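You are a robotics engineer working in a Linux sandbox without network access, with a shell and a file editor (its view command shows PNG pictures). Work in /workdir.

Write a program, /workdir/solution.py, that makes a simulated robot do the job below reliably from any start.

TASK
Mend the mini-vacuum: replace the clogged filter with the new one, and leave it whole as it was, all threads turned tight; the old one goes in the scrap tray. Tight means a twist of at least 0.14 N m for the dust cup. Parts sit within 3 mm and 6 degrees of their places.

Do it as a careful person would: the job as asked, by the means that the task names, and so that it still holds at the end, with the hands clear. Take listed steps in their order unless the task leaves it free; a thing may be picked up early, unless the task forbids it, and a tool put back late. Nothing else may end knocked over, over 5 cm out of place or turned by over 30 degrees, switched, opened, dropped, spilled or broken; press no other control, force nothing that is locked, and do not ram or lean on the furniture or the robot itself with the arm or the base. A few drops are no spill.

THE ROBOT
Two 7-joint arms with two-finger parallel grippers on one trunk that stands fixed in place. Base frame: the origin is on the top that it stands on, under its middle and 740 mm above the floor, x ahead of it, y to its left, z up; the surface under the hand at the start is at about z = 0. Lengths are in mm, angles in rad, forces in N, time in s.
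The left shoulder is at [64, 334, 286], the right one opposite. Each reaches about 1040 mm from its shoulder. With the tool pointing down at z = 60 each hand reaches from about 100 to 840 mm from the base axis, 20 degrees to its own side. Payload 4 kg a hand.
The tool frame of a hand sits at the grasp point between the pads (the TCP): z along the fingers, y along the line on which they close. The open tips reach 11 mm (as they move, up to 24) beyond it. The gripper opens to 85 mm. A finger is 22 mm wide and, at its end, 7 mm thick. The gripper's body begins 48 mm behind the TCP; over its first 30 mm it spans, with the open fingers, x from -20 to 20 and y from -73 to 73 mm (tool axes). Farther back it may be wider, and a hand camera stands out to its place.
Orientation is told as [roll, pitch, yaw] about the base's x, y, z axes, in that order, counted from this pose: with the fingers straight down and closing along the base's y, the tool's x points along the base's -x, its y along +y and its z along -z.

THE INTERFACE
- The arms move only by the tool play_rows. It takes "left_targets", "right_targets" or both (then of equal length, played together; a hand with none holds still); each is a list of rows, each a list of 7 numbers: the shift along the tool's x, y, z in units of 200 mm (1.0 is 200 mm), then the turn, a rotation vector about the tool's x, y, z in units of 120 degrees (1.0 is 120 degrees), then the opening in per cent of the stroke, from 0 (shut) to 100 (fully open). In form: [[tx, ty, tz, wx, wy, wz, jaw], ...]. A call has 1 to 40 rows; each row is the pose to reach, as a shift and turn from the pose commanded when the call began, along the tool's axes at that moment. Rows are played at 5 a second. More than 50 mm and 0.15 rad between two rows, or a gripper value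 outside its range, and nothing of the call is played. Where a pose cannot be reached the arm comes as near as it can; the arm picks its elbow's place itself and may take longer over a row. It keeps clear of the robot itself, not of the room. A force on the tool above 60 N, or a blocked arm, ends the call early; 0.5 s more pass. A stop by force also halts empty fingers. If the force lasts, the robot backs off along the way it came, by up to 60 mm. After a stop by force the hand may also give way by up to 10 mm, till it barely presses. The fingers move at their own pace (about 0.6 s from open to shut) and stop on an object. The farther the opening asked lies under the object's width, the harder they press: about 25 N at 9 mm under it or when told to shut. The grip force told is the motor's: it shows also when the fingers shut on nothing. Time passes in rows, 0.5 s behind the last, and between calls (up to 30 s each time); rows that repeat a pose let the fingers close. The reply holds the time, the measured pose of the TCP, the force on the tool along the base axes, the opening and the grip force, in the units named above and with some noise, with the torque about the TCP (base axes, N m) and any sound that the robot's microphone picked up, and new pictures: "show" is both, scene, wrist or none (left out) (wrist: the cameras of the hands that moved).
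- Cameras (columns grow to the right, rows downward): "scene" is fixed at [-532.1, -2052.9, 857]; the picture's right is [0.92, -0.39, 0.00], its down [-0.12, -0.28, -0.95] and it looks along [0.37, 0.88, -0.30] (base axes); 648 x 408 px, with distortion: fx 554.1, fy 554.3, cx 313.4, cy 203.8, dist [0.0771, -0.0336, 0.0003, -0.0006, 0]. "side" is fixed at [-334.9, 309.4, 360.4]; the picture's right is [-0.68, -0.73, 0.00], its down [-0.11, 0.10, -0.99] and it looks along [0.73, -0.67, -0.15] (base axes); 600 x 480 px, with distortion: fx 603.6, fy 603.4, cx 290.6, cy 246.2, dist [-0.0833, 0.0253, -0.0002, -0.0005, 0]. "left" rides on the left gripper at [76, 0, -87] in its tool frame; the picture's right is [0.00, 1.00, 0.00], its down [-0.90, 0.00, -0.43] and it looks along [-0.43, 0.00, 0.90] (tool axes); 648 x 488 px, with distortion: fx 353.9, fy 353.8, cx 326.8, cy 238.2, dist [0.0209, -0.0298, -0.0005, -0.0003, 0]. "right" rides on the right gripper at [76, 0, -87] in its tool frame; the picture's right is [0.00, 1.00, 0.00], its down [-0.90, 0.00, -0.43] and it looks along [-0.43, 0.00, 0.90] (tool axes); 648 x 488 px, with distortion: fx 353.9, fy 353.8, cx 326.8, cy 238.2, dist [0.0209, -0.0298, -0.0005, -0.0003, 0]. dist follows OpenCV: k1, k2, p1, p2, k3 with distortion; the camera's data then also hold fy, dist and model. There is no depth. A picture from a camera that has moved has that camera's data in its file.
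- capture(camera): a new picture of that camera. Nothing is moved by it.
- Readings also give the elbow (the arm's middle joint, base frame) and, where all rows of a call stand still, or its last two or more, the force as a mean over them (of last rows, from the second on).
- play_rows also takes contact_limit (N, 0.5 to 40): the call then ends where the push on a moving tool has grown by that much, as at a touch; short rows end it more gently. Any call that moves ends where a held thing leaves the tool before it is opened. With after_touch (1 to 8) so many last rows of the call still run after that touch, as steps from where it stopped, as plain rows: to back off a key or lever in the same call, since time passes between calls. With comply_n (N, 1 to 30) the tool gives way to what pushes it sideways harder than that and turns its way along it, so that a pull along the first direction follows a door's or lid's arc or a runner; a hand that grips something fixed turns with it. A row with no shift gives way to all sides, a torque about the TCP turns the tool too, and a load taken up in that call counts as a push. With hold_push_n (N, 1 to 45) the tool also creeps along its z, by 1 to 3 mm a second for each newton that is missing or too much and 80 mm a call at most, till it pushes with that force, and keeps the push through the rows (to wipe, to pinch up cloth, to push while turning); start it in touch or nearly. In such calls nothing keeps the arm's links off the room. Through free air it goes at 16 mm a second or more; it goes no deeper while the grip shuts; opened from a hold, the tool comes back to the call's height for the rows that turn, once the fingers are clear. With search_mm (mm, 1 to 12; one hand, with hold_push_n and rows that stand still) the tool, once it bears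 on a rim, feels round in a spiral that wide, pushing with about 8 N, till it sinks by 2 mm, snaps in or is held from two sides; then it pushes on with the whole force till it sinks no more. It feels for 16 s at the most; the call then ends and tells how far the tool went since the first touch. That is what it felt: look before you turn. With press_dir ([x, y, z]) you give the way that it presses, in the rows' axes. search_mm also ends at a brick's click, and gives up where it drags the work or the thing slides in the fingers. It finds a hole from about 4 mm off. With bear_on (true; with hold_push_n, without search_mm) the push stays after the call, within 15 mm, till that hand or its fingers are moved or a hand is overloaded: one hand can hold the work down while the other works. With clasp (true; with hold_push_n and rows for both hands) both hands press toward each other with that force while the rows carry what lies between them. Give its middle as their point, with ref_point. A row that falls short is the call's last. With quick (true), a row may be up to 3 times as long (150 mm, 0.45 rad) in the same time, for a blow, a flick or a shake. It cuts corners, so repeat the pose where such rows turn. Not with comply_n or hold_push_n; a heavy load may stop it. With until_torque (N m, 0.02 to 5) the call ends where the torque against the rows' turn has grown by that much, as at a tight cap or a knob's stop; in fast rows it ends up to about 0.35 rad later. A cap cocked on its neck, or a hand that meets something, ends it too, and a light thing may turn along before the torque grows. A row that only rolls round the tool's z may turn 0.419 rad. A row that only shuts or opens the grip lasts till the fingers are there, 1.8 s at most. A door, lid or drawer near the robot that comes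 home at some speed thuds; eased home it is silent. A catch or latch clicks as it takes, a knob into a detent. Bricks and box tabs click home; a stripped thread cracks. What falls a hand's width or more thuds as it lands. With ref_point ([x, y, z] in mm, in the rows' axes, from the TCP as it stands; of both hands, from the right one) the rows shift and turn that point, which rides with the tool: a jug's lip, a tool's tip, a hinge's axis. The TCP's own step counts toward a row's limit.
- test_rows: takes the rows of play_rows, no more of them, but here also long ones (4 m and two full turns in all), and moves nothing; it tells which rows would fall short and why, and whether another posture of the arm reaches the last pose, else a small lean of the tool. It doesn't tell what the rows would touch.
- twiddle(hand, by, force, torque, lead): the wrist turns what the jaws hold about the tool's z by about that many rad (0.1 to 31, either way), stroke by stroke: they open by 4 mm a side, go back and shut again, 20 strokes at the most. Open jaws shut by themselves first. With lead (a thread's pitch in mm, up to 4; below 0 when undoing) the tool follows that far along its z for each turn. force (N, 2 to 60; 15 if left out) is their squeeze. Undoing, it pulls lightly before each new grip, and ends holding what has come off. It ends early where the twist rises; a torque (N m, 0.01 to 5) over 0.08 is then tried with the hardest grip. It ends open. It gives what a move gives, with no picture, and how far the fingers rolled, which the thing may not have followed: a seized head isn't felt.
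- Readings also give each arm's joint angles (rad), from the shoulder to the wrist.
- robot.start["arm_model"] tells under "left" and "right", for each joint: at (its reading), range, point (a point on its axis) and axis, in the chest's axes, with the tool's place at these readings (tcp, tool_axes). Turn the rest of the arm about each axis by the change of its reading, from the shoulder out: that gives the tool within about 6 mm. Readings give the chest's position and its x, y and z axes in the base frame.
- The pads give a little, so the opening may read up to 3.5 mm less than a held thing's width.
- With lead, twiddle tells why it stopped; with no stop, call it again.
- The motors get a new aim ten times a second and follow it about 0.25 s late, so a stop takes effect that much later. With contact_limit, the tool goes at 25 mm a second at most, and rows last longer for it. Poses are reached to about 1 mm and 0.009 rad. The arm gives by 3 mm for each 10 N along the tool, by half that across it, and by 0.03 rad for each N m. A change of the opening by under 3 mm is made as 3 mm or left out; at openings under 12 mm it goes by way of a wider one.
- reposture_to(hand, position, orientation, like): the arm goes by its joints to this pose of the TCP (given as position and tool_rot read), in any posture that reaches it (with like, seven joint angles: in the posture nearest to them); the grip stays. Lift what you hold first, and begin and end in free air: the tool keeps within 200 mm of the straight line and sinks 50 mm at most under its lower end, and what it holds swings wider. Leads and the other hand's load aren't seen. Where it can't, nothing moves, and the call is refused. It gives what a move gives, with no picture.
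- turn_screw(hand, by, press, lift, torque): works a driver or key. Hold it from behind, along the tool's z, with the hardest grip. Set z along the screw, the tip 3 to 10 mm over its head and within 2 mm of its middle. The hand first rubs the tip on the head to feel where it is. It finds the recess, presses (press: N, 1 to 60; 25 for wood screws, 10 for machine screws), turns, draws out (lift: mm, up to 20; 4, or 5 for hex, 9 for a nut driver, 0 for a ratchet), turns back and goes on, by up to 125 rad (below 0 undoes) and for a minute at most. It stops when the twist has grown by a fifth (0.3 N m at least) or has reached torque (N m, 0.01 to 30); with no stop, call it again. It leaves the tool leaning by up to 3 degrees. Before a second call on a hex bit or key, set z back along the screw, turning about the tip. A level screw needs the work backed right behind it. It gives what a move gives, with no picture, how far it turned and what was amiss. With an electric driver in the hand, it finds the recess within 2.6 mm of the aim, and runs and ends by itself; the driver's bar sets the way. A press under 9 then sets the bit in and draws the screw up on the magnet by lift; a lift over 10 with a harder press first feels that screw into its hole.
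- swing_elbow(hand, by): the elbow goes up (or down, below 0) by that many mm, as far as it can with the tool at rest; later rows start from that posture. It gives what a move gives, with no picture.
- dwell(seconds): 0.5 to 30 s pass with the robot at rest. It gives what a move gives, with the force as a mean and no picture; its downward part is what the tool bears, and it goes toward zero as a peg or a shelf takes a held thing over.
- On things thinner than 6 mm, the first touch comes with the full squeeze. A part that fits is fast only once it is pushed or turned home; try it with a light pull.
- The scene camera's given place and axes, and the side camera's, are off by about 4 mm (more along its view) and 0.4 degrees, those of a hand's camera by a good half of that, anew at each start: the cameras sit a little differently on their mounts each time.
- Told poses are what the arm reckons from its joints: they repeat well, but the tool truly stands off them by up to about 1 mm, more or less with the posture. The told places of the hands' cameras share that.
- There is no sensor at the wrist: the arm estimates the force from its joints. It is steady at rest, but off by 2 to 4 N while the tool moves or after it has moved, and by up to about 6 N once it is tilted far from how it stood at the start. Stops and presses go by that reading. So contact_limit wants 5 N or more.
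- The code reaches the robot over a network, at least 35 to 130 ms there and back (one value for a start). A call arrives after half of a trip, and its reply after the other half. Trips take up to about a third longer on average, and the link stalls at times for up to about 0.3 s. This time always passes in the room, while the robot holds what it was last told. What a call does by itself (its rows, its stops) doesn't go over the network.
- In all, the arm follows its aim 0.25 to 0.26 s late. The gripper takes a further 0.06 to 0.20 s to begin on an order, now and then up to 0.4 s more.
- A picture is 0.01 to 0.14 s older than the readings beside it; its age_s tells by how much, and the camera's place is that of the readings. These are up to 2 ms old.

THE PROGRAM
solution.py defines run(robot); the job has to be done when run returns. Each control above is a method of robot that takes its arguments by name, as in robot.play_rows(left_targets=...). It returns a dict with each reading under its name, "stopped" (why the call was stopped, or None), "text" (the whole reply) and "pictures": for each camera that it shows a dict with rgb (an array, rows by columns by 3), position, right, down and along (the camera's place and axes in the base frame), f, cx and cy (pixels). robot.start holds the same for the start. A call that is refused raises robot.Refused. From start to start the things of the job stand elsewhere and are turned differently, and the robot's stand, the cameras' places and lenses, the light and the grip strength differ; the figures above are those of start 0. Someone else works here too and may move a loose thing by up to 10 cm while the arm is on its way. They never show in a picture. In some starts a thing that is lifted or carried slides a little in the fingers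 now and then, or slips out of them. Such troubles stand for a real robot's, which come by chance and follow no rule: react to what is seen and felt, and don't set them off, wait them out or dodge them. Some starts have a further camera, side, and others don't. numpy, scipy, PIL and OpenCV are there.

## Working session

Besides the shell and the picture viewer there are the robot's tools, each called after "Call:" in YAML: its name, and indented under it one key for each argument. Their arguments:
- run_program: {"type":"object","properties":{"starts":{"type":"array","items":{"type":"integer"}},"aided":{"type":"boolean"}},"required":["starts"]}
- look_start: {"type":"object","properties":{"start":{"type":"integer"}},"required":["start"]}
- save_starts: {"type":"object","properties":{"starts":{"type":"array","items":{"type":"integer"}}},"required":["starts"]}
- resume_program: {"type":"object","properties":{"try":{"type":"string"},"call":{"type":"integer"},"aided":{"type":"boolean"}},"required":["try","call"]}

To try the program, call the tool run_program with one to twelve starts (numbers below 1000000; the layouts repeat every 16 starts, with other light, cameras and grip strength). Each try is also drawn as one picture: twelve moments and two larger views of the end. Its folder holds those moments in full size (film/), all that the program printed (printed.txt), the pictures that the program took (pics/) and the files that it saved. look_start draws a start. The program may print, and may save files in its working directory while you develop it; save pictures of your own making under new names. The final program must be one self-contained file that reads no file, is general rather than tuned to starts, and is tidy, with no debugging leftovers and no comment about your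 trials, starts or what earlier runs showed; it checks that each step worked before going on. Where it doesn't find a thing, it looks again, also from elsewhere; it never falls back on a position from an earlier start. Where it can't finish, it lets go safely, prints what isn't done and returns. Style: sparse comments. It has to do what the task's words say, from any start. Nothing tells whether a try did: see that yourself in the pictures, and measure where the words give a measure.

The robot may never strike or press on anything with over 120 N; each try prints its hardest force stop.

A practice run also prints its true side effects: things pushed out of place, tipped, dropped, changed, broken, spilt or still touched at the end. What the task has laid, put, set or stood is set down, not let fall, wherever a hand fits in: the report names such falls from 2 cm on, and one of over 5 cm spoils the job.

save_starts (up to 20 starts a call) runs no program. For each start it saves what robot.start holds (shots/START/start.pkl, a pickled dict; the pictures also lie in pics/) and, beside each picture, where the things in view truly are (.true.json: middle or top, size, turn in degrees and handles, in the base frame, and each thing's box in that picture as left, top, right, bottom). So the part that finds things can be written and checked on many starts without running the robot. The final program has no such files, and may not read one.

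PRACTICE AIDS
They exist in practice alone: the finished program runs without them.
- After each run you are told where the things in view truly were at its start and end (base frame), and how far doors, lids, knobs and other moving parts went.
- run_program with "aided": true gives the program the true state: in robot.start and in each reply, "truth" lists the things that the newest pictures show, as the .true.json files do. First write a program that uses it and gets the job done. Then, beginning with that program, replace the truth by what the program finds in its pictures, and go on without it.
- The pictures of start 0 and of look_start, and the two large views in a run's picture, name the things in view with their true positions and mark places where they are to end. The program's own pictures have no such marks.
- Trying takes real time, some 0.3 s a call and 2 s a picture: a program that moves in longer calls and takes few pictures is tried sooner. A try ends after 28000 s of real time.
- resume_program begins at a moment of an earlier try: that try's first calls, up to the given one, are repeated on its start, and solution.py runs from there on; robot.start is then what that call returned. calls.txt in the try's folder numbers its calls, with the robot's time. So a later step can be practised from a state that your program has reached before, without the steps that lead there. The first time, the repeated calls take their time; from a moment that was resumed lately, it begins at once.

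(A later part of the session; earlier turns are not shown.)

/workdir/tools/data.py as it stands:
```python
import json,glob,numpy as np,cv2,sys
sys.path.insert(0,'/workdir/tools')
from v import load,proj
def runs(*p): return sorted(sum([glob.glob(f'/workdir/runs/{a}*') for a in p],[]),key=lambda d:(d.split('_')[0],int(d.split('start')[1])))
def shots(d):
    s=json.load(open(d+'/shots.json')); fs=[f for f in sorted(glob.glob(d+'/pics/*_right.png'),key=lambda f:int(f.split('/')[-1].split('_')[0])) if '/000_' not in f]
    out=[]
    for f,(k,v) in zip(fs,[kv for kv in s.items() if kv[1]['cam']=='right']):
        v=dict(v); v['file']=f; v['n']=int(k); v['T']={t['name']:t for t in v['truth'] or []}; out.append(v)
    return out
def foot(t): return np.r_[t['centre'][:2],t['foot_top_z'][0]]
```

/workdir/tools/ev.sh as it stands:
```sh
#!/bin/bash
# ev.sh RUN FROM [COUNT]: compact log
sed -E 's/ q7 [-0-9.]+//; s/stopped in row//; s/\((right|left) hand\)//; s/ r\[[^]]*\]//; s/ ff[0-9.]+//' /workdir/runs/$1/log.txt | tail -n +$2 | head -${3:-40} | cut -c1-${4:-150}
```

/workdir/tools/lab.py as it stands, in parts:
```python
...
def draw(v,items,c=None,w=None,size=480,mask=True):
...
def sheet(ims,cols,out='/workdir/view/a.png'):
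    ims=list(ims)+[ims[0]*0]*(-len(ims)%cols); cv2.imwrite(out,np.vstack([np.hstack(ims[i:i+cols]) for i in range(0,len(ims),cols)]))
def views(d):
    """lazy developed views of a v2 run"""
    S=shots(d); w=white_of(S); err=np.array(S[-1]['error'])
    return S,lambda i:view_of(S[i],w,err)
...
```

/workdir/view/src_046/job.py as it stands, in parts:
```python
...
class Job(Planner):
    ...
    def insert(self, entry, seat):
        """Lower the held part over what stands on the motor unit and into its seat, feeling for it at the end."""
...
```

Call:
run_program:
  starts: [400,401,402,403,404,405,406,407,408,409,410,411]
  aided: true

```text
start 400: the program ran to its end; ended at 574 s after 262 calls; force stops 0; side effects: sv clogged was dropped, not set down; picture: runs/046_start400/film.png
truly, at the start (base frame, mm): vacuum motor unit middle [230.0, -200.0, 69.0], turned -90.0 degrees; new filter middle [144.0, -363.0, 30.0], turned -21.0 degrees; dust cup middle [230.0, -200.0, 168.0], turned -90.0 degrees; crevice nozzle middle [230.0, -200.0, 227.0], turned -90.0 degrees; scrap top [274.0, -344.0, 4.0], turned -104.0 degrees; mophead leaflet middle [339.0, -660.0, 133.0], turned -90.0 degrees; green spray head middle [385.0, 9.0, 56.0], turned -90.0 degrees; blue spray head middle [310.0, 9.0, 56.0], turned -90.0 degrees; light switch rocker middle [685.0, -650.0, 453.0], turned to 7.0 degrees (shut -7.0, open 7.0); vacuum leaflet middle [563.0, -239.0, 133.0], turned -90.0 degrees; yellow spray head middle [235.0, 9.0, 56.0], turned -90.0 degrees; peg board middle [310.0, 5.0, 26.0], turned -90.0 degrees; scrap tray middle [274.0, -344.0, 15.0], turned -104.0 degrees; swivel post middle [120.0, -450.0, 28.0], turned 0.0 degrees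; sprayer leaflet middle [569.0, 250.0, 133.0], turned -90.0 degrees; mop frame middle [90.0, -645.0, 24.0], turned -90.0 degrees
truly, at the end (base frame, mm): vacuum motor unit middle [230.0, -201.0, 69.0], turned -89.0 degrees; new filter middle [247.0, -282.0, 60.0], turned -6.0 degrees; foam sleeve middle [170.0, -106.0, 22.0], turned -36.0 degrees; mesh shroud middle [351.0, -119.0, 30.0], turned -53.0 degrees; dust cup middle [367.0, -246.0, 50.0], turned -61.0 degrees; crevice nozzle middle [367.0, -246.0, 109.0], turned -61.0 degrees; clogged filter middle [275.0, -305.0, 34.0], turned -113.0 degrees; scrap top [274.0, -344.0, 4.0], turned -104.0 degrees; sprayer leaflet middle [569.0, 250.0, 133.0], turned -90.0 degrees; swivel post middle [120.0, -450.0, 28.0], turned 0.0 degrees; scrap tray middle [274.0, -344.0, 15.0], turned -104.0 degrees; cloth gripper middle [40.0, -450.0, 8.0], turned -90.0 degrees; green spray head middle [385.0, 9.0, 56.0], turned -90.0 degrees; cloth gripper middle [-35.0, -450.0, 8.0], turned -90.0 degrees
truly, parts that move: light switch rocker turns from -7 (shut) to 7 (open) degrees: 7 at the start, 7 to 7 on the way, 7 at the end
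calls 262 sim 574 real 1072 cpu 309  the hand cannot get at the new filter. | there is no clear way for the right hand. | there is no clear way for the right hand. | there is no clear way for the right hand. | there is no clear way for the right hand. | Stopped, because there is no clear way for the right hand.

start 401: the program ran to its end; ended at 630 s after 340 calls; force stops 0; side effects: none; picture: runs/046_start401/film.png
truly, at the start (base frame, mm): vacuum motor unit middle [280.0, -200.0, 69.0], turned -90.0 degrees; new filter middle [310.0, -81.0, 30.0], turned -118.0 degrees; dust cup middle [280.0, -200.0, 168.0], turned -90.0 degrees; crevice nozzle middle [280.0, -200.0, 227.0], turned -90.0 degrees; scrap top [249.0, -329.0, 4.0], turned -89.0 degrees; mophead leaflet middle [389.0, -660.0, 133.0], turned -90.0 degrees; light switch rocker middle [735.0, -650.0, 453.0], turned to 7.0 degrees (shut -7.0, open 7.0); blue spray head middle [360.0, 9.0, 56.0], turned -90.0 degrees; green spray head middle [435.0, 9.0, 56.0], turned -90.0 degrees; yellow spray head middle [285.0, 9.0, 56.0], turned -90.0 degrees; mop frame middle [140.0, -645.0, 24.0], turned -90.0 degrees; swivel post middle [170.0, -450.0, 28.0], turned 0.0 degrees; peg board middle [360.0, 5.0, 26.0], turned -90.0 degrees
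truly, at the end (base frame, mm): vacuum motor unit middle [280.0, -199.0, 69.0], turned -90.0 degrees; new filter middle [280.0, -200.0, 140.0], turned 78.0 degrees; dust cup middle [280.0, -199.0, 168.0], turned -20.0 degrees; crevice nozzle middle [398.0, -186.0, 11.0], turned 7.0 degrees; clogged filter middle [255.0, -327.0, 34.0], turned -120.0 degrees; scrap top [249.0, -329.0, 4.0], turned -89.0 degrees; yellow spray head middle [285.0, 9.0, 56.0], turned -90.0 degrees; sprayer leaflet middle [619.0, 250.0, 133.0], turned -90.0 degrees; dosing cup middle [205.0, -5.0, 28.0], turned -90.0 degrees; blue spray head middle [360.0, 9.0, 56.0], turned -90.0 degrees; scrap tray middle [249.0, -329.0, 15.0], turned -89.0 degrees; green spray head middle [435.0, 9.0, 56.0], turned -90.0 degrees; green screw collar middle [205.0, 70.0, 18.0], turned -90.0 degrees; peg board middle [360.0, 5.0, 26.0], turned -90.0 degrees
truly, parts that move: light switch rocker turns from -7 (shut) to 7 (open) degrees: 7 at the start, 7 to 7 on the way, 7 at the end
calls 340 sim 630 real 1130 cpu 113  something is in the way of the dust cup. | the dust cup is not where it was. | INJECTED drop at row 8 of 11 travel<go_above | the new filter slipped out of the fingers. | the dust cup is not where it was. | Done:

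start 402: the program ran to its end; ended at 462 s after 252 calls; force stops 0; side effects: sv clogged was dropped, not set down; picture: runs/046_start402/film.png
truly, at the start (base frame, mm): vacuum motor unit middle [230.0, -200.0, 69.0], turned -90.0 degrees; new filter middle [188.0, -133.0, 30.0], turned 31.0 degrees; dust cup middle [230.0, -200.0, 168.0], turned -90.0 degrees; crevice nozzle middle [230.0, -200.0, 227.0], turned -90.0 degrees; scrap top [229.0, -348.0, 4.0], turned -94.0 degrees; mophead leaflet middle [339.0, -660.0, 133.0], turned -90.0 degrees; light switch rocker middle [685.0, -650.0, 453.0], turned to 7.0 degrees (shut -7.0, open 7.0); green spray head middle [385.0, 9.0, 56.0], turned -90.0 degrees; blue spray head middle [310.0, 9.0, 56.0], turned -90.0 degrees; yellow spray head middle [235.0, 9.0, 56.0], turned -90.0 degrees; scrap tray middle [229.0, -348.0, 15.0], turned -94.0 degrees; peg board middle [310.0, 5.0, 26.0], turned -90.0 degrees; swivel post middle [120.0, -450.0, 28.0], turned 0.0 degrees
truly, at the end (base frame, mm): vacuum motor unit middle [229.0, -200.0, 69.0], turned -90.0 degrees; new filter middle [229.0, -199.0, 140.0], turned -36.0 degrees; mesh shroud middle [229.0, -200.0, 148.0], turned -85.0 degrees; dust cup middle [209.0, -261.0, 28.0], turned 83.0 degrees; crevice nozzle middle [150.0, -254.0, 28.0], turned 83.0 degrees; clogged filter middle [227.0, -359.0, 34.0], turned -145.0 degrees; scrap top [228.0, -356.0, 4.0], turned -92.0 degrees; sprayer leaflet middle [569.0, 250.0, 133.0], turned -90.0 degrees; scrap tray middle [228.0, -356.0, 15.0], turned -92.0 degrees; swivel post middle [120.0, -450.0, 28.0], turned 0.0 degrees; cloth gripper middle [40.0, -450.0, 8.0], turned -90.0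 degrees; green spray head middle [385.0, 9.0, 56.0], turned -90.0 degrees; yellow spray head middle [235.0, 9.0, 56.0], turned -90.0 degrees
truly, parts that move: light switch rocker turns from -7 (shut) to 7 (open) degrees: 7 at the start, 7 to 7 on the way, 7 at the end
calls 252 sim 462 real 798 cpu 115  the dust cup slipped out of the fingers. | the hand cannot get at the dust cup. | the hand cannot get at the dust cup. | the hand cannot get at the dust cup. | the hand cannot get at the dust cup. | Stopped, because the hand cannot get at the dust cup.

start 403: the program ran to its end; ended at 236 s after 133 calls; force stops 0; side effects: none; picture: runs/046_start403/film.png
truly, at the start (base frame, mm): vacuum motor unit middle [230.0, -200.0, 69.0], turned -90.0 degrees; new filter middle [155.0, -143.0, 30.0], turned 159.0 degrees; dust cup middle [230.0, -200.0, 168.0], turned -90.0 degrees; crevice nozzle middle [230.0, -200.0, 227.0], turned -90.0 degrees; scrap top [279.0, -344.0, 4.0], turned -59.0 degrees; green spray head middle [385.0, 9.0, 56.0], turned -90.0 degrees; vacuum leaflet middle [556.0, -226.0, 133.0], turned -92.0 degrees; blue spray head middle [310.0, 9.0, 56.0], turned -90.0 degrees; mophead leaflet middle [339.0, -660.0, 133.0], turned -90.0 degrees; yellow spray head middle [235.0, 9.0, 56.0], turned -90.0 degrees; peg board middle [310.0, 5.0, 26.0], turned -90.0 degrees; scrap tray middle [279.0, -344.0, 15.0], turned -59.0 degrees; sprayer leaflet middle [569.0, 250.0, 133.0], turned -90.0 degrees
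truly, at the end (base frame, mm): vacuum motor unit middle [230.0, -200.0, 69.0], turned -90.0 degrees; new filter middle [155.0, -143.0, 30.0], turned 159.0 degrees; foam sleeve middle [230.0, -200.0, 140.0], turned -90.0 degrees; mesh shroud middle [353.0, 6.0, 42.0], turned 148.0 degrees; dust cup middle [371.0, -261.0, 50.0], turned -64.0 degrees; crevice nozzle middle [371.0, -261.0, 109.0], turned -64.0 degrees; clogged filter middle [230.0, -200.0, 140.0], turned -90.0 degrees; scrap top [279.0, -344.0, 4.0], turned -59.0 degrees; sprayer leaflet middle [569.0, 250.0, 133.0], turned -90.0 degrees; scrap tray middle [279.0, -344.0, 15.0], turned -59.0 degrees; yellow spray head middle [235.0, 9.0, 56.0], turned -90.0 degrees; blue spray head middle [307.0, 9.0, 56.0], turned -106.0 degrees; swivel post middle [120.0, -450.0, 28.0], turned 0.0 degrees; dosing cup middle [155.0, -5.0, 28.0], turned -90.0 degrees; green spray head middle [385.0, 9.0, 56.0], turned -90.0 degrees
calls 133 sim 236 real 441 cpu 30  the mesh shroud slipped out of the fingers. | Stopped, because the mesh shroud is not to be seen.

start 404: the program ran to its end; ended at 246 s after 141 calls; force stops 0; side effects: none; picture: runs/046_start404/film.png
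truly, at the start (base frame, mm): vacuum motor unit middle [280.0, -200.0, 69.0], turned -90.0 degrees; new filter middle [184.0, -147.0, 30.0], turned 19.0 degrees; dust cup middle [280.0, -200.0, 168.0], turned -90.0 degrees; crevice nozzle middle [280.0, -200.0, 227.0], turned -90.0 degrees; scrap top [230.0, -332.0, 4.0], turned -114.0 degrees; green spray head middle [435.0, 9.0, 56.0], turned -90.0 degrees; blue spray head middle [360.0, 9.0, 56.0], turned -90.0 degrees; vacuum leaflet middle [585.0, -197.0, 133.0], turned -93.0 degrees; yellow spray head middle [285.0, 9.0, 56.0], turned -90.0 degrees; mophead leaflet middle [389.0, -660.0, 133.0], turned -90.0 degrees; peg board middle [360.0, 5.0, 26.0], turned -90.0 degrees; dosing cup middle [205.0, -5.0, 28.0], turned -90.0 degrees; sprayer leaflet middle [619.0, 250.0, 133.0], turned -90.0 degrees; green screw collar middle [205.0, 70.0, 18.0], turned -90.0 degrees; swivel post middle [170.0, -450.0, 28.0], turned 0.0 degrees
truly, at the end (base frame, mm): vacuum motor unit middle [280.0, -200.0, 69.0], turned -90.0 degrees; new filter middle [205.0, -102.0, 13.0], turned -14.0 degrees; foam sleeve middle [415.0, -243.0, 22.0], turned -66.0 degrees; mesh shroud middle [417.0, -146.0, 30.0], turned -89.0 degrees; dust cup middle [402.0, -341.0, 50.0], turned 16.0 degrees; crevice nozzle middle [402.0, -341.0, 109.0], turned 16.0 degrees; clogged filter middle [230.0, -331.0, 34.0], turned -138.0 degrees; scrap top [230.0, -332.0, 4.0], turned -114.0 degrees; sprayer leaflet middle [619.0, 250.0, 133.0], turned -90.0 degrees; scrap tray middle [230.0, -332.0, 15.0], turned -114.0 degrees; swivel post middle [170.0, -450.0, 28.0], turned 0.0 degrees; yellow spray head middle [285.0, 9.0, 56.0], turned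 -90.0 degrees; green spray head middle [435.0, 9.0, 56.0], turned -90.0 degrees; blue spray head middle [360.0, 9.0, 56.0], turned -90.0 degrees; dosing cup middle [205.0, -5.0, 28.0], turned -90.0 degrees; cloth gripper middle [90.0, -450.0, 8.0], turned -90.0 degrees
calls 141 sim 246 real 720 cpu 142  the new filter slipped out of the fingers. | there is no clear way for the right hand. | there is no clear way for the right hand. | there is no clear way for the right hand. | there is no clear way for the right hand. | Stopped, because there is no clear way for the right hand.

start 405: the program ran to its end; ended at 364 s after 177 calls; force stops 0; side effects: none; picture: runs/046_start405/film.png
truly, at the start (base frame, mm): vacuum motor unit middle [280.0, -200.0, 69.0], turned -90.0 degrees; new filter middle [165.0, -236.0, 30.0], turned -57.0 degrees; dust cup middle [280.0, -200.0, 168.0], turned -90.0 degrees; crevice nozzle middle [280.0, -200.0, 227.0], turned -90.0 degrees; scrap top [377.0, -364.0, 4.0], turned -87.0 degrees; mophead leaflet middle [389.0, -660.0, 133.0], turned -90.0 degrees; green spray head middle [435.0, 9.0, 56.0], turned -90.0 degrees; blue spray head middle [360.0, 9.0, 56.0], turned -90.0 degrees; yellow spray head middle [285.0, 9.0, 56.0], turned -90.0 degrees; scrap tray middle [377.0, -364.0, 15.0], turned -87.0 degrees; peg board middle [360.0, 5.0, 26.0], turned -90.0 degrees; swivel post middle [170.0, -450.0, 28.0], turned 0.0 degrees; vacuum leaflet middle [599.0, -290.0, 133.0], turned -90.0 degrees; mop frame middle [140.0, -645.0, 24.0], turned -90.0 degrees; sprayer leaflet middle [619.0, 250.0, 133.0], turned -90.0 degrees; dosing cup middle [205.0, -5.0, 28.0], turned -90.0 degrees
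truly, at the end (base frame, mm): vacuum motor unit middle [280.0, -200.0, 69.0], turned -90.0 degrees; new filter middle [341.0, -254.0, 13.0], turned 37.0 degrees; foam sleeve middle [220.0, -145.0, 18.0], turned -138.0 degrees; mesh shroud middle [402.0, -117.0, 30.0], turned -48.0 degrees; dust cup middle [108.0, -117.0, 50.0], turned 22.0 degrees; crevice nozzle middle [108.0, -117.0, 109.0], turned 22.0 degrees; clogged filter middle [375.0, -362.0, 34.0], turned -84.0 degrees; scrap top [377.0, -364.0, 4.0], turned -87.0 degrees; scrap tray middle [377.0, -364.0, 15.0], turned -87.0 degrees; vacuum leaflet middle [599.0, -290.0, 133.0], turned -90.0 degrees; sprayer leaflet middle [619.0, 250.0, 133.0], turned -90.0 degrees; blue spray head middle [360.0, 9.0, 56.0], turned -90.0 degrees; yellow spray head middle [285.0, 9.0, 56.0], turned -90.0 degrees; green spray head middle [435.0, 9.0, 56.0], turned -90.0 degrees; swivel post middle [170.0, -450.0, 28.0], turned 0.0 degrees; peg board middle [360.0, 5.0, 26.0], turned -90.0 degrees
calls 177 sim 364 real 713 cpu 81  the new filter slipped out of the fingers. | there is no clear way for the right hand. | there is no clear way for the right hand. | there is no clear way for the right hand. | there is no clear way for the right hand. | Stopped, because there is no clear way for the right hand.

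start 406: the program ran to its end; ended at 510 s after 278 calls; force stops 0; side effects: none; picture: runs/046_start406/film.png
truly, at the start (base frame, mm): vacuum motor unit middle [330.0, -200.0, 69.0], turned -90.0 degrees; new filter middle [188.0, -392.0, 30.0], turned 53.0 degrees; dust cup middle [330.0, -200.0, 168.0], turned -90.0 degrees; crevice nozzle middle [330.0, -200.0, 227.0], turned -90.0 degrees; scrap top [331.0, -357.0, 4.0], turned -95.0 degrees; green spray head middle [485.0, 9.0, 56.0], turned -90.0 degrees; blue spray head middle [410.0, 9.0, 56.0], turned -90.0 degrees; yellow spray head middle [335.0, 9.0, 56.0], turned -90.0 degrees; peg board middle [410.0, 5.0, 26.0], turned -90.0 degrees; vacuum leaflet middle [650.0, -215.0, 133.0], turned -86.0 degrees; mophead leaflet middle [439.0, -660.0, 133.0], turned -90.0 degrees; dosing cup middle [255.0, -5.0, 28.0], turned -90.0 degrees; green screw collar middle [255.0, 70.0, 18.0], turned -90.0 degrees; swivel post middle [220.0, -450.0, 28.0], turned 0.0 degrees
truly, at the end (base frame, mm): vacuum motor unit middle [329.0, -200.0, 69.0], turned -91.0 degrees; new filter middle [329.0, -200.0, 140.0], turned 160.0 degrees; dust cup middle [329.0, -200.0, 168.0], turned 126.0 degrees; crevice nozzle middle [329.0, -200.0, 227.0], turned 126.0 degrees; clogged filter middle [332.0, -356.0, 34.0], turned -144.0 degrees; scrap top [331.0, -357.0, 4.0], turned -95.0 degrees; yellow spray head middle [335.0, 9.0, 56.0], turned -90.0 degrees; sprayer leaflet middle [669.0, 250.0, 133.0], turned -90.0 degrees; dosing cup middle [255.0, -5.0, 28.0], turned -90.0 degrees; blue spray head middle [410.0, 9.0, 56.0], turned -90.0 degrees; green spray head middle [485.0, 9.0,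 56.0], turned -90.0 degrees; scrap tray middle [331.0, -357.0, 15.0], turned -95.0 degrees; green screw collar middle [255.0, 70.0, 18.0], turned -90.0 degrees; peg board middle [410.0, 5.0, 26.0], turned -90.0 degrees
calls 278 sim 510 real 951 cpu 65  INJECTED drop at row 13 of 17 travel<go_above | the foam sleeve slipped out of the fingers. | the mesh shroud is not where it was. | INJECTED drop at row 9 of 22 travel<go_above | the dust cup slipped out of the fingers. | Done:

start 407: the program ran to its end; ended at 484 s after 276 calls; force stops 1, the hardest at 76 N; side effects: none; picture: runs/046_start407/film.png
truly, at the start (base frame, mm): vacuum motor unit middle [280.0, -300.0, 69.0], turned -90.0 degrees; new filter middle [140.0, -341.0, 30.0], turned -48.0 degrees; dust cup middle [280.0, -300.0, 168.0], turned -90.0 degrees; crevice nozzle middle [280.0, -300.0, 227.0], turned -90.0 degrees; scrap top [269.0, -428.0, 4.0], turned 15.0 degrees; green spray head middle [435.0, -91.0, 56.0], turned -90.0 degrees; mophead leaflet middle [389.0, -760.0, 133.0], turned -90.0 degrees; blue spray head middle [360.0, -91.0, 56.0], turned -90.0 degrees; yellow spray head middle [285.0, -91.0, 56.0], turned -90.0 degrees; scrap tray middle [269.0, -428.0, 15.0], turned 15.0 degrees; swivel post middle [170.0, -550.0, 28.0], turned 0.0 degrees; peg board middle [360.0, -95.0, 26.0], turned -90.0 degrees; sprayer leaflet middle [619.0, 150.0, 133.0], turned -90.0 degrees; vacuum leaflet middle [610.0, -313.0, 133.0], turned -90.0 degrees; cloth gripper middle [90.0, -550.0, 8.0], turned -90.0 degrees
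truly, at the end (base frame, mm): vacuum motor unit middle [280.0, -299.0, 69.0], turned -91.0 degrees; new filter middle [279.0, -302.0, 142.0], turned -23.0 degrees; mesh shroud middle [279.0, -305.0, 152.0], turned -124.0 degrees; dust cup middle [366.0, -398.0, 39.0], turned 119.0 degrees; crevice nozzle middle [406.0, -365.0, 13.0], turned 119.0 degrees; clogged filter middle [285.0, -443.0, 17.0], turned -124.0 degrees; scrap top [270.0, -429.0, 4.0], turned 14.0 degrees; sprayer leaflet middle [619.0, 150.0, 133.0], turned -90.0 degrees; scrap tray middle [270.0, -429.0, 15.0], turned 14.0 degrees; swivel post middle [170.0, -550.0, 28.0], turned 0.0 degrees; cloth gripper middle [90.0, -550.0, 8.0], turned -90.0 degrees; yellow bottle middle [450.0, 360.0, 61.0], turned -90.0 degrees; yellow spray head middle [285.0, -91.0, 56.0], turned -90.0 degrees; dosing cup middle [205.0, -105.0, 28.0], turned -90.0 degrees
calls 276 sim 484 real 826 cpu 124  INJECTED drop at row 5 of 13 travel<go_above | the mesh shroud slipped out of the fingers. | the foam sleeve is not where it was. | INJECTED drop at row 2 of 6 rise<lift | the dust cup slipped out of the fingers. | Stopped, because the dust cup is not to be seen.

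start 408: the program ran to its end; ended at 293 s after 165 calls; force stops 0; side effects: sv clogged was dropped, not set down; picture: runs/046_start408/film.png
truly, at the start (base frame, mm): vacuum motor unit middle [230.0, -200.0, 69.0], turned -90.0 degrees; new filter middle [335.0, -217.0, 30.0], turned 131.0 degrees; dust cup middle [230.0, -200.0, 168.0], turned -90.0 degrees; crevice nozzle middle [230.0, -200.0, 227.0], turned -90.0 degrees; scrap top [249.0, -347.0, 4.0], turned -158.0 degrees; light switch rocker middle [685.0, -650.0, 453.0], turned to 7.0 degrees (shut -7.0, open 7.0); mophead leaflet middle [339.0, -660.0, 133.0], turned -90.0 degrees; green spray head middle [385.0, 9.0, 56.0], turned -90.0 degrees; blue spray head middle [310.0, 9.0, 56.0], turned -90.0 degrees; yellow spray head middle [235.0, 9.0, 56.0], turned -90.0 degrees; vacuum leaflet middle [561.0, -213.0, 133.0], turned -90.0 degrees; peg board middle [310.0, 5.0, 26.0], turned -90.0 degrees
truly, at the end (base frame, mm): vacuum motor unit middle [230.0, -200.0, 69.0], turned -90.0 degrees; new filter middle [335.0, -217.0, 30.0], turned 131.0 degrees; foam sleeve middle [169.0, -103.0, 22.0], turned -37.0 degrees; mesh shroud middle [353.0, -117.0, 30.0], turned -54.0 degrees; dust cup middle [381.0, -355.0, 50.0], turned 27.0 degrees; crevice nozzle middle [381.0, -355.0, 109.0], turned 27.0 degrees; clogged filter middle [249.0, -250.0, 31.0], turned -83.0 degrees; scrap top [249.0, -347.0, 4.0], turned -158.0 degrees; sprayer leaflet middle [569.0, 250.0, 133.0], turned -90.0 degrees; scrap tray middle [249.0, -347.0, 15.0], turned -158.0 degrees; swivel post middle [120.0, -450.0, 28.0], turned 0.0 degrees; green spray head middle [385.0, 9.0, 56.0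], turned -90.0 degrees; yellow spray head middle [235.0, 9.0, 56.0], turned -90.0 degrees
truly, parts that move: light switch rocker turns from -7 (shut) to 7 (open) degrees: 7 at the start, 7 to 7 on the way, 7 at the end
calls 165 sim 293 real 617 cpu 83  the clogged filter slipped out of the fingers. | the hand cannot get at the clogged filter. | the hand cannot get at the clogged filter. | the hand cannot get at the clogged filter. | the hand cannot get at the clogged filter. | Stopped, because the hand cannot get at the clogged filter.

start 409: the program ran to its end; ended at 521 s after 270 calls; force stops 0; side effects: none; picture: runs/046_start409/film.png
truly, at the start (base frame, mm): vacuum motor unit middle [230.0, -200.0, 69.0], turned -90.0 degrees; new filter middle [309.0, -181.0, 30.0], turned -3.0 degrees; dust cup middle [230.0, -200.0, 168.0], turned -90.0 degrees; crevice nozzle middle [230.0, -200.0, 227.0], turned -90.0 degrees; scrap top [278.0, -351.0, 4.0], turned -124.0 degrees; mophead leaflet middle [339.0, -660.0, 133.0], turned -90.0 degrees; scrap tray middle [278.0, -351.0, 15.0], turned -124.0 degrees; green spray head middle [385.0, 9.0, 56.0], turned -90.0 degrees; blue spray head middle [310.0, 9.0, 56.0], turned -90.0 degrees; vacuum leaflet middle [546.0, -222.0, 133.0], turned -91.0 degrees; yellow spray head middle [235.0, 9.0, 56.0], turned -90.0 degrees; swivel post middle [120.0, -450.0, 28.0], turned 0.0 degrees; peg board middle [310.0, 5.0, 26.0], turned -90.0 degrees
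truly, at the end (base frame, mm): vacuum motor unit middle [230.0, -199.0, 69.0], turned -92.0 degrees; new filter middle [231.0, -199.0, 140.0], turned -16.0 degrees; dust cup middle [230.0, -199.0, 168.0], turned -95.0 degrees; crevice nozzle middle [230.0, -199.0, 227.0], turned -95.0 degrees; clogged filter middle [277.0, -351.0, 34.0], turned -11.0 degrees; scrap top [278.0, -351.0, 4.0], turned -124.0 degrees; sprayer leaflet middle [569.0, 250.0, 133.0], turned -90.0 degrees; scrap tray middle [278.0, -351.0, 15.0], turned -124.0 degrees; swivel post middle [120.0, -450.0, 28.0], turned 0.0 degrees; yellow spray head middle [235.0, 9.0, 56.0], turned -90.0 degrees; blue spray head middle [310.0, 9.0, 56.0], turned -90.0 degrees; green spray head middle [385.0, 9.0, 56.0], turned -90.0 degrees; vacuum leaflet middle [546.0, -222.0, 133.0], turned -91.0 degrees
calls 270 sim 521 real 941 cpu 59  INJECTED drop at row 3 of 6 rise<lift | the clogged filter slipped out of the fingers. | INJECTED drop at row 5 of 13 travel<go_above | the mesh shroud slipped out of the fingers. | Done:

start 410: the program ran to its end; ended at 325 s after 165 calls; force stops 0; side effects: sv clogged was dropped, not set down; picture: runs/046_start410/film.png
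truly, at the start (base frame, mm): vacuum motor unit middle [330.0, -300.0, 69.0], turned -90.0 degrees; new filter middle [332.0, -404.0, 30.0], turned 163.0 degrees; dust cup middle [330.0, -300.0, 168.0], turned -90.0 degrees; crevice nozzle middle [330.0, -300.0, 227.0], turned -90.0 degrees; scrap top [184.0, -433.0, 4.0], turned -106.0 degrees; swivel post middle [220.0, -550.0, 28.0], turned 0.0 degrees; scrap tray middle [184.0, -433.0, 15.0], turned -106.0 degrees; blue spray head middle [410.0, -91.0, 56.0], turned -90.0 degrees; yellow spray head middle [335.0, -91.0, 56.0], turned -90.0 degrees; mophead leaflet middle [439.0, -760.0, 133.0], turned -90.0 degrees; green spray head middle [485.0, -91.0, 56.0], turned -90.0 degrees; cloth gripper middle [140.0, -550.0, 8.0], turned -90.0 degrees; vacuum leaflet middle [649.0, -312.0, 133.0], turned -96.0 degrees; cloth gripper middle [65.0, -550.0, 8.0], turned -90.0 degrees; peg board middle [410.0, -95.0, 26.0], turned -90.0 degrees; green screw collar middle [255.0, -30.0, 18.0], turned -90.0 degrees
truly, at the end (base frame, mm): vacuum motor unit middle [330.0, -300.0, 69.0], turned -90.0 degrees; new filter middle [332.0, -404.0, 30.0], turned 163.0 degrees; foam sleeve middle [368.0, -204.0, 22.0], turned 12.0 degrees; mesh shroud middle [467.0, -247.0, 30.0], turned -60.0 degrees; dust cup middle [467.0, -443.0, 50.0], turned 40.0 degrees; crevice nozzle middle [467.0, -443.0, 109.0], turned 40.0 degrees; clogged filter middle [278.0, -402.0, 13.0], turned 158.0 degrees; scrap top [184.0, -433.0, 4.0], turned -106.0 degrees; scrap tray middle [184.0, -433.0, 15.0], turned -106.0 degrees; sprayer leaflet middle [669.0, 150.0, 133.0], turned -90.0 degrees; swivel post middle [220.0, -550.0, 28.0],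 turned 0.0 degrees; cloth gripper middle [140.0, -550.0, 8.0], turned -90.0 degrees; yellow bottle middle [500.0, 360.0, 61.0], turned -90.0 degrees; yellow spray head middle [335.0, -91.0, 56.0], turned -90.0 degrees; green bottle middle [420.0, 360.0, 61.0], turned -90.0 degrees; cloth gripper middle [65.0, -550.0, 8.0], turned -90.0 degrees
calls 165 sim 325 real 721 cpu 104  the clogged filter slipped out of the fingers. | the hand cannot get at the clogged filter. | the hand cannot get at the clogged filter. | the hand cannot get at the clogged filter. | the hand cannot get at the clogged filter. | Stopped, because the hand cannot get at the clogged filter.

start 411: the program ran to its end; ended at 488 s after 261 calls; force stops 0; side effects: none; picture: runs/046_start411/film.png
truly, at the start (base frame, mm): vacuum motor unit middle [330.0, -250.0, 69.0], turned -90.0 degrees; new filter middle [172.0, -246.0, 30.0], turned 139.0 degrees; dust cup middle [330.0, -250.0, 168.0], turned -90.0 degrees; crevice nozzle middle [330.0, -250.0, 227.0], turned -90.0 degrees; scrap top [283.0, -381.0, 4.0], turned -100.0 degrees; green spray head middle [485.0, -41.0, 56.0], turned -90.0 degrees; blue spray head middle [410.0, -41.0, 56.0], turned -90.0 degrees; yellow spray head middle [335.0, -41.0, 56.0], turned -90.0 degrees; peg board middle [410.0, -45.0, 26.0], turned -90.0 degrees; vacuum leaflet middle [641.0, -251.0, 133.0], turned -93.0 degrees; dosing cup middle [255.0, -55.0, 28.0], turned -90.0 degrees; green screw collar middle [255.0, 20.0, 18.0], turned -90.0 degrees; swivel post middle [220.0, -500.0, 28.0], turned 0.0 degrees; scrap tray middle [283.0, -381.0, 15.0], turned -100.0 degrees; yellow screw collar middle [255.0, 90.0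, 18.0], turned -90.0 degrees
truly, at the end (base frame, mm): vacuum motor unit middle [330.0, -250.0, 69.0], turned -90.0 degrees; new filter middle [330.0, -249.0, 140.0], turned 104.0 degrees; dust cup middle [330.0, -250.0, 168.0], turned -90.0 degrees; crevice nozzle middle [330.0, -250.0, 227.0], turned -90.0 degrees; clogged filter middle [282.0, -379.0, 34.0], turned -120.0 degrees; scrap top [283.0, -381.0, 4.0], turned -100.0 degrees; yellow spray head middle [335.0, -41.0, 56.0], turned -90.0 degrees; sprayer leaflet middle [669.0, 200.0, 133.0], turned -90.0 degrees; blue spray head middle [410.0, -41.0, 56.0], turned -90.0 degrees; dosing cup middle [255.0, -55.0, 28.0], turned -90.0 degrees; scrap tray middle [283.0, -381.0, 15.0], turned -100.0 degrees; green spray head middle [485.0, -41.0, 56.0], turned -90.0 degrees; green screw collar middle [255.0, 20.0, 18.0], turned -90.0 degrees; peg board middle [410.0, -45.0, 26.0], turned -90.0 degrees; yellow bottle middle [500.0, 410.0, 61.0], turned -90.0 degrees
calls 261 sim 487 real 855 cpu 48  INJECTED drop at row 4 of 16 travel<go_above | the foam sleeve slipped out of the fingers. | INJECTED drop at row 3 of 6 rise<lift | the foam sleeve slipped out of the fingers. | Done:
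```

```bash
cd /workdir; cat tools/scene.py | head -60; for s in 404 405; do echo == $s; n=$(grep -n INJECTED runs/046_start$s/log.txt | tail -1 | cut -d: -f1); bash tools/ev.sh 046_start$s $n 40 170; done
```

```text
"""rebuild the planner's state from a dev log up to a line"""
import sys,re,pickle; sys.path.insert(0,'/workdir/tools')
from lab import *
import lab
class Rb:
    class Refused(Exception): pass
    def __init__(s,i): s.start=pickle.load(open(f'/workdir/shots/{i%16}/start.pkl','rb'))
def state(run,line):
    d='/workdir/runs/'+run; J=Job(Rb(int(run.split('start')[1]))); S,V=views(d); L=open(d+'/log.txt').read().split('\n')[:line]; pic=0
    for l in L:
        m=re.match(r'   calib .* (\S+) (\S+) \S+$',l)
        if m: J.stand=np.array([float(m[1]),float(m[2])])
        m=re.search(r'PIC#(\d+)',l)
        if m: pic=int(m[1])
    for p in J.parts[:4]: p.place,p.foot,p.axis=STAND,np.r_[J.stand,p.seat],UP
    for s in S[:pic+1]:
        for t in s['truth'] or []:
            if t['name']=='scrap': J.tray=np.r_[t['top'][:2],t['yaw']*DEG]
    for l in L:
        m=re.match(r'   (?:locate|find|held) (\w+ \w+) .*?(\w+) at\[([^\]]*)\](?: ax\[([^\]]*)\])?',l)
        if m:
            p=[p for p in J.parts if p.name==m[1]][0]; p.place=None if m[2] in('None','hand') else m[2]; p.foot=np.array(m[3].split(),float); p.axis=unit(np.array(m[4].split(),float)) if m[4] else UP
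    J.left.pose=J.left.unwound([530,190,440,160*DEG,HOLD_TILT]); J.eyes.table_views=[V(i) for i in range(4)]; J.eyes.white=white_of(S)
    return J,S,V,pic
def first(run,pat,k=0):
    return [i for i,l in enumerate(open(f'/workdir/runs/{run}/log.txt')) if re.search(pat,l)][k]
== 404
INJECTED drop at row 2 of 11 travel<go_above
129 t232 R  travel<go_above p[195.2 -149.7 195.6] F[0.9 -0.5 0.0] o0.0
Trying again: the new filter slipped out of the fingers.
131 t235 R  travel<overview p[158.5 -162.3 380.2] F[1.6 2.5 3.0] o85.1
132 PIC#32 overview<rounds new filter [205, -102, 13] y-14 t90
134 t239 R  travel<overview p[251.0 -96.3 380.0] F[0.8 -0.1 -0.8] o85.1
135 PIC#33 overview<rounds 
137 t242 R  travel<overview p[317.0 -187.6 380.2] F[0.0 0.6 1.1] o85.1
138 PIC#34 overview<rounds 
140 t246 R  travel<overview p[225.8 -254.0 379.8] F[1.1 1.4 -0.8] o85.1
141 PIC#35 overview<rounds 
   search 39015 0.81 228.3 -329.9 0.0 | 0.41 0.91 0.00
   search 11770 0.28 211.8 -103.6 0.0 | 0.00 0.00 1.00
   search 11770 0.28 211.6 -101.4 60.0 | 0.00 0.00 -1.00
   search 93384 0.45 175.8 -98.2 13.0 | 0.97 -0.24 0.00
   search 20000 0.27 274.8 -196.1 116.1 | -0.88 0.41 0.24
   find new filter True table at[175.8 -98.2 13.0] ax[0.97 -0.24 0.00] err[-0.1 -3.4 0.0] t90
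Trying again: there is no clear way for the right hand.
Trying again: there is no clear way for the right hand.
Trying again: there is no clear way for the right hand.
Trying again: there is no clear way for the right hand.
Traceback (most recent call last):
  File "solution.py", line 1703, in _mend
    try: f(s)
         ~^^^
  File "solution.py", line 1581, in mend
    views = self.close_up()
  File "solution.py", line 1558, in close_up
    self.arrange(*[(part, STAND) for part in (self.new, self.sleeve, self.shroud, cup)])
    ~~~~~~~~~~~~^^^^^^^^^^^^^^^^^^^^^^^^^^^^^^^^^^^^^^^^^^^^^^^^^^^^^^^^^^^^^^^^^^^^^^^^
  File "solution.py", line 1479, in arrange
    self.recover(trouble)
    ~~~~~~~~~~~~^^^^^^^^^
  File "solution.py", line 1452, in recover
    raise trouble
  File "solution.py", line 1477, in arrange
    self.advance(part, place)
    ~~~~~~~~~~~~^^^^^^^^^^^^^
  File "solution.py", line 1441, in advance
    self.grasp(part, lambda: self.choose_grasp(part, place))
== 405
INJECTED drop at row 10 of 11 travel<go_above
129 t238 R  travel<go_above p[286.1 -196.5 247.2] F[2.0 -0.4 0.5] o0.0
Trying again: the new filter slipped out of the fingers.
131 t243 R  travel<overview p[255.8 -272.6 380.0] F[0.6 1.0 -1.8] o85.3
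132 PIC#32 overview<rounds new filter [339, -255, 13] y37 t90
134 t246 R  travel<overview p[357.4 -223.8 379.7] F[0.8 -0.8 -0.6] o85.3
135 PIC#33 overview<rounds 
137 t250 R  travel<overview p[309.4 -122.6 379.6] F[1.3 0.2 0.0] o85.3
138 PIC#34 overview<rounds 
140 t253 R  travel<overview p[206.5 -171.8 380.0] F[0.6 0.1 -0.8] o85.3
141 PIC#35 overview<rounds 
   search 39015 0.80 376.6 -362.8 0.0 | -0.05 1.00 0.00
   search 10376 0.27 318.3 -250.7 0.0 | 0.00 0.00 1.00
   search 10376 0.26 346.8 -254.8 60.0 | 0.00 0.00 -1.00
   search 80976 0.54 356.3 -278.1 13.0 | -0.62 0.79 0.00
   search 20000 0.26 282.0 -194.7 146.6 | -0.05 -0.93 0.37
   find new filter True table at[356.3 -278.1 13.0] ax[-0.62 0.79 0.00] err[-1.3 0.5 0.0] t90
143 t277 R  travel<go_above p[414.9 -243.5 169.9] F[1.3 -0.9 0.7] o74.5
144 PIC#36 approach<grasp 
   locate dust cup 0.74 table at[414.6 -243.3 0.0] err[-0.4 0.7 0.0] t0
145 t280 R  approach<grasp p[414.6 -243.6 126.9] F[1.3 0.6 0.6] o74.5
146 PIC#37 approach<grasp 
   locate dust cup 0.55 table at[414.8 -242.8 0.0] err[-0.2 1.2 0.0] t0
147 t282 R  approach<grasp p[415.2 -242.8 84.8] F[1.6 -0.3 1.0] o74.5
148 t284 R  grip<grasp p[415.1 -242.7 84.8] F[1.4 -0.1 0.8] o56.0
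149 t285 R  comes_free<lift p[414.7 -242.5 100.2] F[-0.2 -1.4 -1.4] o56.0
150 t287 R  rise<lift p[414.6 -242.9 171.0] F[0.1 -0.1 -0.9] o56.0
151 PIC#38 watch_held<lift dust cup [414, -244, 136] y-56 t0
   held dust cup 0.69 0.70 0.61 0.70 in[13.6 -0.1 85.3] slant9.5 hand at[413.0 -243.6 84.6] ax[0.01 0.01 1.00] err[-0.4 0.8 -1.4] t0
153 t293 R  travel<go_above p[107.4 -116.6 171.4] F[0.3 0.0 -0.6] o56.0
154 PIC#39 watch_held<put dust cup [108, -117, 137] y22 t1
   held dust cup 0.68 0.70 0.62 0.70 in[13.6 -0.1 85.4] slant9.5 hand at[107.1 -117.0 85.0] err[-0.8 -0.1 -2.0] t1
155 t298 R  lower<put p[107.9 -116.5 98.3] F[0.9 0.3 -0.2] o56.0
156 t300 R  lower<put p[108.0 -116.9 84.6] F[-1.1 1.8 1.3] o56.0  9 : TOUCH
   lower True off 0.6 -0.1 -1.8
157 t301 R  grip<let_go p[108.0 -116.9 84.6] F[-0.8 2.1 0.9] o73.9
158 t304 R  rise<let_go p[107.3 -117.2 171.7] F[2.2 1.5 -0.2] o73.9
159 PIC#40 put<advance dust cup [108, -117, 50] y22 t0
   locate dust cup 0.78 table at[107.7 -117.0 0.0] err[-0.3 -0.0 0.0] t0
161 t314 R  travel<go_above p[331.4 -248.3 111.4] F[-0.2 0.8 -0.9] o44.1
```

```bash
cd /workdir && n=$(grep -n "PIC#40" runs/046_start405/log.txt | cut -d: -f1); bash tools/ev.sh 046_start405 $((n+2)) 45 170; cat tools/mont.py | head -30; ls runs/046_start405 runs/046_start405/pics | head -20
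```

```text
161 t314 R  travel<go_above p[331.4 -248.3 111.4] F[-0.2 0.8 -0.9] o44.1
162 PIC#41 approach<grasp 
   locate new filter 0.42 table at[352.6 -272.6 13.0] ax[-0.60 0.80 0.00] err[-4.4 6.4 0.0] t90
164 t324 R  travel<go_above p[334.7 -248.8 111.7] F[0.2 1.3 -0.4] o44.1
165 PIC#42 approach<grasp 
   locate new filter 0.44 table at[352.9 -272.5 13.0] ax[-0.60 0.80 0.00] err[-4.1 6.5 0.0] t90
166 t326 R  approach<grasp p[334.7 -248.6 69.0] F[0.2 -0.9 0.4] o44.1
167 PIC#43 approach<grasp 
   locate new filter 0.40 table at[352.9 -272.4 13.0] ax[-0.61 0.80 0.00] err[-4.3 6.5 0.0] t90
168 t329 R  approach<grasp p[334.4 -248.9 26.6] F[0.1 -0.8 -0.5] o44.1
169 t330 R  grip<grasp p[334.4 -249.0 27.5] F[0.0 -0.8 -0.9] o26.1
170 t331 R  comes_free<lift p[334.6 -248.9 41.9] F[-0.9 0.0 -1.3] o26.1
171 t333 R  rise<lift p[335.2 -248.7 112.7] F[-0.8 0.6 0.1] o26.1
172 PIC#44 watch_held<lift new filter [340, -256, 98] y36 t90
   held new filter 0.33 0.47 0.65 0.42 in[24.8 -0.0 -16.1] slant134.8 hand at[352.6 -271.7 119.3] ax[-0.55 0.72 -0.42] err[-3.9 6.1 8.8] t90
Trying again: there is no clear way for the right hand.
Trying again: there is no clear way for the right hand.
Trying again: there is no clear way for the right hand.
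Trying again: there is no clear way for the right hand.
Traceback (most recent call last):
  File "solution.py", line 1703, in _mend
    try: f(s)
         ~^^^
  File "solution.py", line 1581, in mend
    views = self.close_up()
  File "solution.py", line 1558, in close_up
    self.arrange(*[(part, STAND) for part in (self.new, self.sleeve, self.shroud, cup)])
    ~~~~~~~~~~~~^^^^^^^^^^^^^^^^^^^^^^^^^^^^^^^^^^^^^^^^^^^^^^^^^^^^^^^^^^^^^^^^^^^^^^^^
  File "solution.py", line 1479, in arrange
    self.recover(trouble)
    ~~~~~~~~~~~~^^^^^^^^^
  File "solution.py", line 1452, in recover
    raise trouble
  File "solution.py", line 1468, in arrange
    self.set_aside()
    ~~~~~~~~~~~~~~^^
  File "solution.py", line 1429, in set_aside
    self.put(TABLE if possible(self.placings(self.held, TABLE, self.in_hand)) else FLAT)
    ~~~~~~~~^^^^^^^^^^^^^^^^^^^^^^^^^^^^^^^^^^^^^^^^^^^^^^^^^^^^^^^^^^^^^^^^^^^^^^^^^^^^
  File "solution.py", line 1408, in put
    planned = self.go_above(*self.placings(part, place, self.in_hand))
  File "solution.py", line 1067, in go_above
    raise Trouble("there is no clear way for the right hand")
<run_path>.Trouble: there is no clear way for the right hand
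Stopped, because there is no clear way for the right hand.
import cv2, numpy as np, sys
def mont(files,out,cols=4,w=480,h=360):
    ims=[]
    for f in files:
        im=cv2.imread(f)
        if im is None: im=np.zeros((h,w,3),np.uint8)
        s=min(w/im.shape[1],h/im.shape[0]); im=cv2.resize(im,None,fx=s,fy=s,interpolation=cv2.INTER_AREA if s<1 else cv2.INTER_CUBIC)
        c=np.zeros((h,w,3),np.uint8); c[:min(h,im.shape[0]),:min(w,im.shape[1])]=im[:h,:w]
        cv2.putText(c,f[-32:],(4,14),0,0.45,(0,255,255),1)
        ims.append(c)
    while len(ims)%cols: ims.append(np.zeros((h,w,3),np.uint8))
    cv2.imwrite(out,np.vstack([np.hstack(ims[i:i+cols]) for i in range(0,len(ims),cols)]))
if __name__=='__main__':
    mont(sys.argv[5:],sys.argv[1],int(sys.argv[2]),int(sys.argv[3]),int(sys.argv[4]))
runs/046_start405:
calls.txt
film
film.png
log.txt
mount.json
pics
printed.txt
shots.json
solution.py

runs/046_start405/pics:
000_left.json
000_left.png
000_right.json
000_right.png
000_scene.json
000_scene.png
000_side.json
000_side.png
```

```bash
cd /workdir && cat tools/drops.py; cat tools/lab.py
```

```text
"""python3 tools/drops.py N layouts...: random drops with diagnosis"""
import sys,os; sys.path.insert(0,'/workdir/tools'); os.environ.setdefault('MARGIN','2')
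from fake import *
N=int(sys.argv[1]); J=G['Job']; rec=J.recover; note=[]
def recover(s,t):
    if 'no clear way' in str(t) or 'cannot get' in str(t):
        if s.held: d=f"held {s.held.name[:3]} slant {np.degrees(G['slant'](s.in_hand)):.0f} T{np.isfinite(s.placings(s.held,'table',s.in_hand)[1]).sum()} F{np.isfinite(s.placings(s.held,'flat',s.in_hand)[1]).sum()}"
        else:
            p=s.last; d=f"{p.name[:3]} g{np.isfinite(s.grasps(p)[1]).sum()} T{np.isfinite(s.choose_grasp(p,'table')[1]).sum()} F{np.isfinite(s.choose_grasp(p,'flat')[1]).sum()}"
        note.append(d+' '+str(t)[:14])
        if len(s.mishaps)>3: raise t
    rec(s,t)
J.recover=recover; adv=J.advance
def advance(s,p,*a): s.last=p; adv(s,p,*a)
J.advance=advance
for i in map(int,sys.argv[2:]):
    for seed in range(N):
        note.clear(); rng=np.random.default_rng(i*100+seed); r,err,o=go(i,*layout(i),[int(rng.integers(2,10))],i*100+seed)
        k=[j for j,x in enumerate(r.log) if 'DROP' in x]
        L=[x for x in r.log[k[0]-1:] if x[0]!='['] if k else []
        print(seed,o,' '.join(L[:8]),'||',note[-1:] ,err[:300],flush=True)
"""offline vision bench"""
import sys,types,time; sys.path.insert(0,'/workdir/tools')
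from data import *
def src(*names): return ''.join(open(f'/workdir/src/{n}.py').read() for n in names)
m=types.ModuleType('sol'); sys.modules['sol']=m; G=m.__dict__
import os
exec(compile(src('core','sight','parts','eyes','plan','job'),'sol','exec'),G)
globals().update({k:v for k,v in G.items() if not k.startswith('__')})
np.set_printoptions(precision=2,suppress=True,linewidth=200)
def mount_of(d):
    if os.path.exists(d+'/mount.json'): return tuple(np.array(x) for x in json.load(open(d+'/mount.json')))
    s=shots(d)[0]; p=load(s['file']); r=s['reply']; R=Rotation.from_euler('xyz',r['right_tool_rot']).as_matrix()@DOWNWARD
    return np.array([75.7,0,-86.5]),R.T@camera_axes(p)
_m={}
def view_of(s,white=None,mount=None):
    d=s['file'].split('/pics')[0]
    if d not in _m: _m[d]=mount_of(d)
    v=View(load(s['file']),_m[d],np.array(s['reply']['right_position']),s['reply']['right_opening'])
    if mount is not None: v.correct(mount)
    if white is not None: v.develop(white)
    return v
def white_of(S): return table_colour([load(s['file']) for s in S[:4]])
def draw(v,items,c=None,w=None,size=480,mask=True):
    im=(255*(v.picture['rgb'][:,:,::-1]/255.)**.65).astype(np.uint8).copy()
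    if mask: im[(cv2.dilate(v.clear,np.ones((3,3)))-v.clear)>0]=(255,0,255)
    if c is None: o=np.zeros(2); k=1
    else:
        u=v.project(np.asarray(c,float)).round().astype(int); u=np.clip(u,0,[647,487]); im=cv2.copyMakeBorder(im,300,300,300,300,0)[u[1]+300-w:u[1]+300+w,u[0]+300-w:u[0]+300+w]; k=size/(2*w); o=u-w-.5
        im=cv2.resize(im,(size,size),interpolation=cv2.INTER_CUBIC)
    for look,f,a in items:
        P,T,W=look.edges(np.array([f],float),np.array([a],float),v.eye)
        for p,x in zip((v.project(P[0])-o)*k-.5,W[0]):
            if x>.1: cv2.circle(im,tuple((p*16).round().astype(int)),20 if k>1.5 else 10,(0,255,0),-1,cv2.LINE_AA,4)
    return im
def sheet(ims,cols,out='/workdir/view/a.png'):
    ims=list(ims)+[ims[0]*0]*(-len(ims)%cols); cv2.imwrite(out,np.vstack([np.hstack(ims[i:i+cols]) for i in range(0,len(ims),cols)]))
def views(d):
    """lazy developed views of a v2 run"""
    S=shots(d); w=white_of(S); err=np.array(S[-1]['error'])
    return S,lambda i:view_of(S[i],w,err)
def marks(d,pat):
    """picture numbers that precede log lines matching pat"""
    import re; n=None; out=[]
    for l in open(d+'/log.txt'):
        m=re.search(r'PIC#(\d+)',l)
        if m: n=int(m[1])
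        elif re.search(pat,l): out.append((n,l.strip()))
    return out
```

```bash
cd /workdir && cat > /tmp/a.py <<'E'
import sys; sys.path.insert(0,'/workdir/tools')
from lab import *
ims=[]
for run,idx in (('046_start405',[32,42,43,44]),('046_start404',[32,33,34,35])):
    S,V=views('/workdir/runs/'+run)
    for i in idx:
        v=V(i); t=[t for t in S[i]['truth'] if t['name']=='new filter']
        c=t[0]['centre'] if t else [205,-102,13]
        ims.append(draw(v,[],c,60 if 'overview' in S[i]['who'] else 130,400,mask=False))
sheet(ims,4)
E
python3 /tmp/a.py
```

```text
(no output)
```

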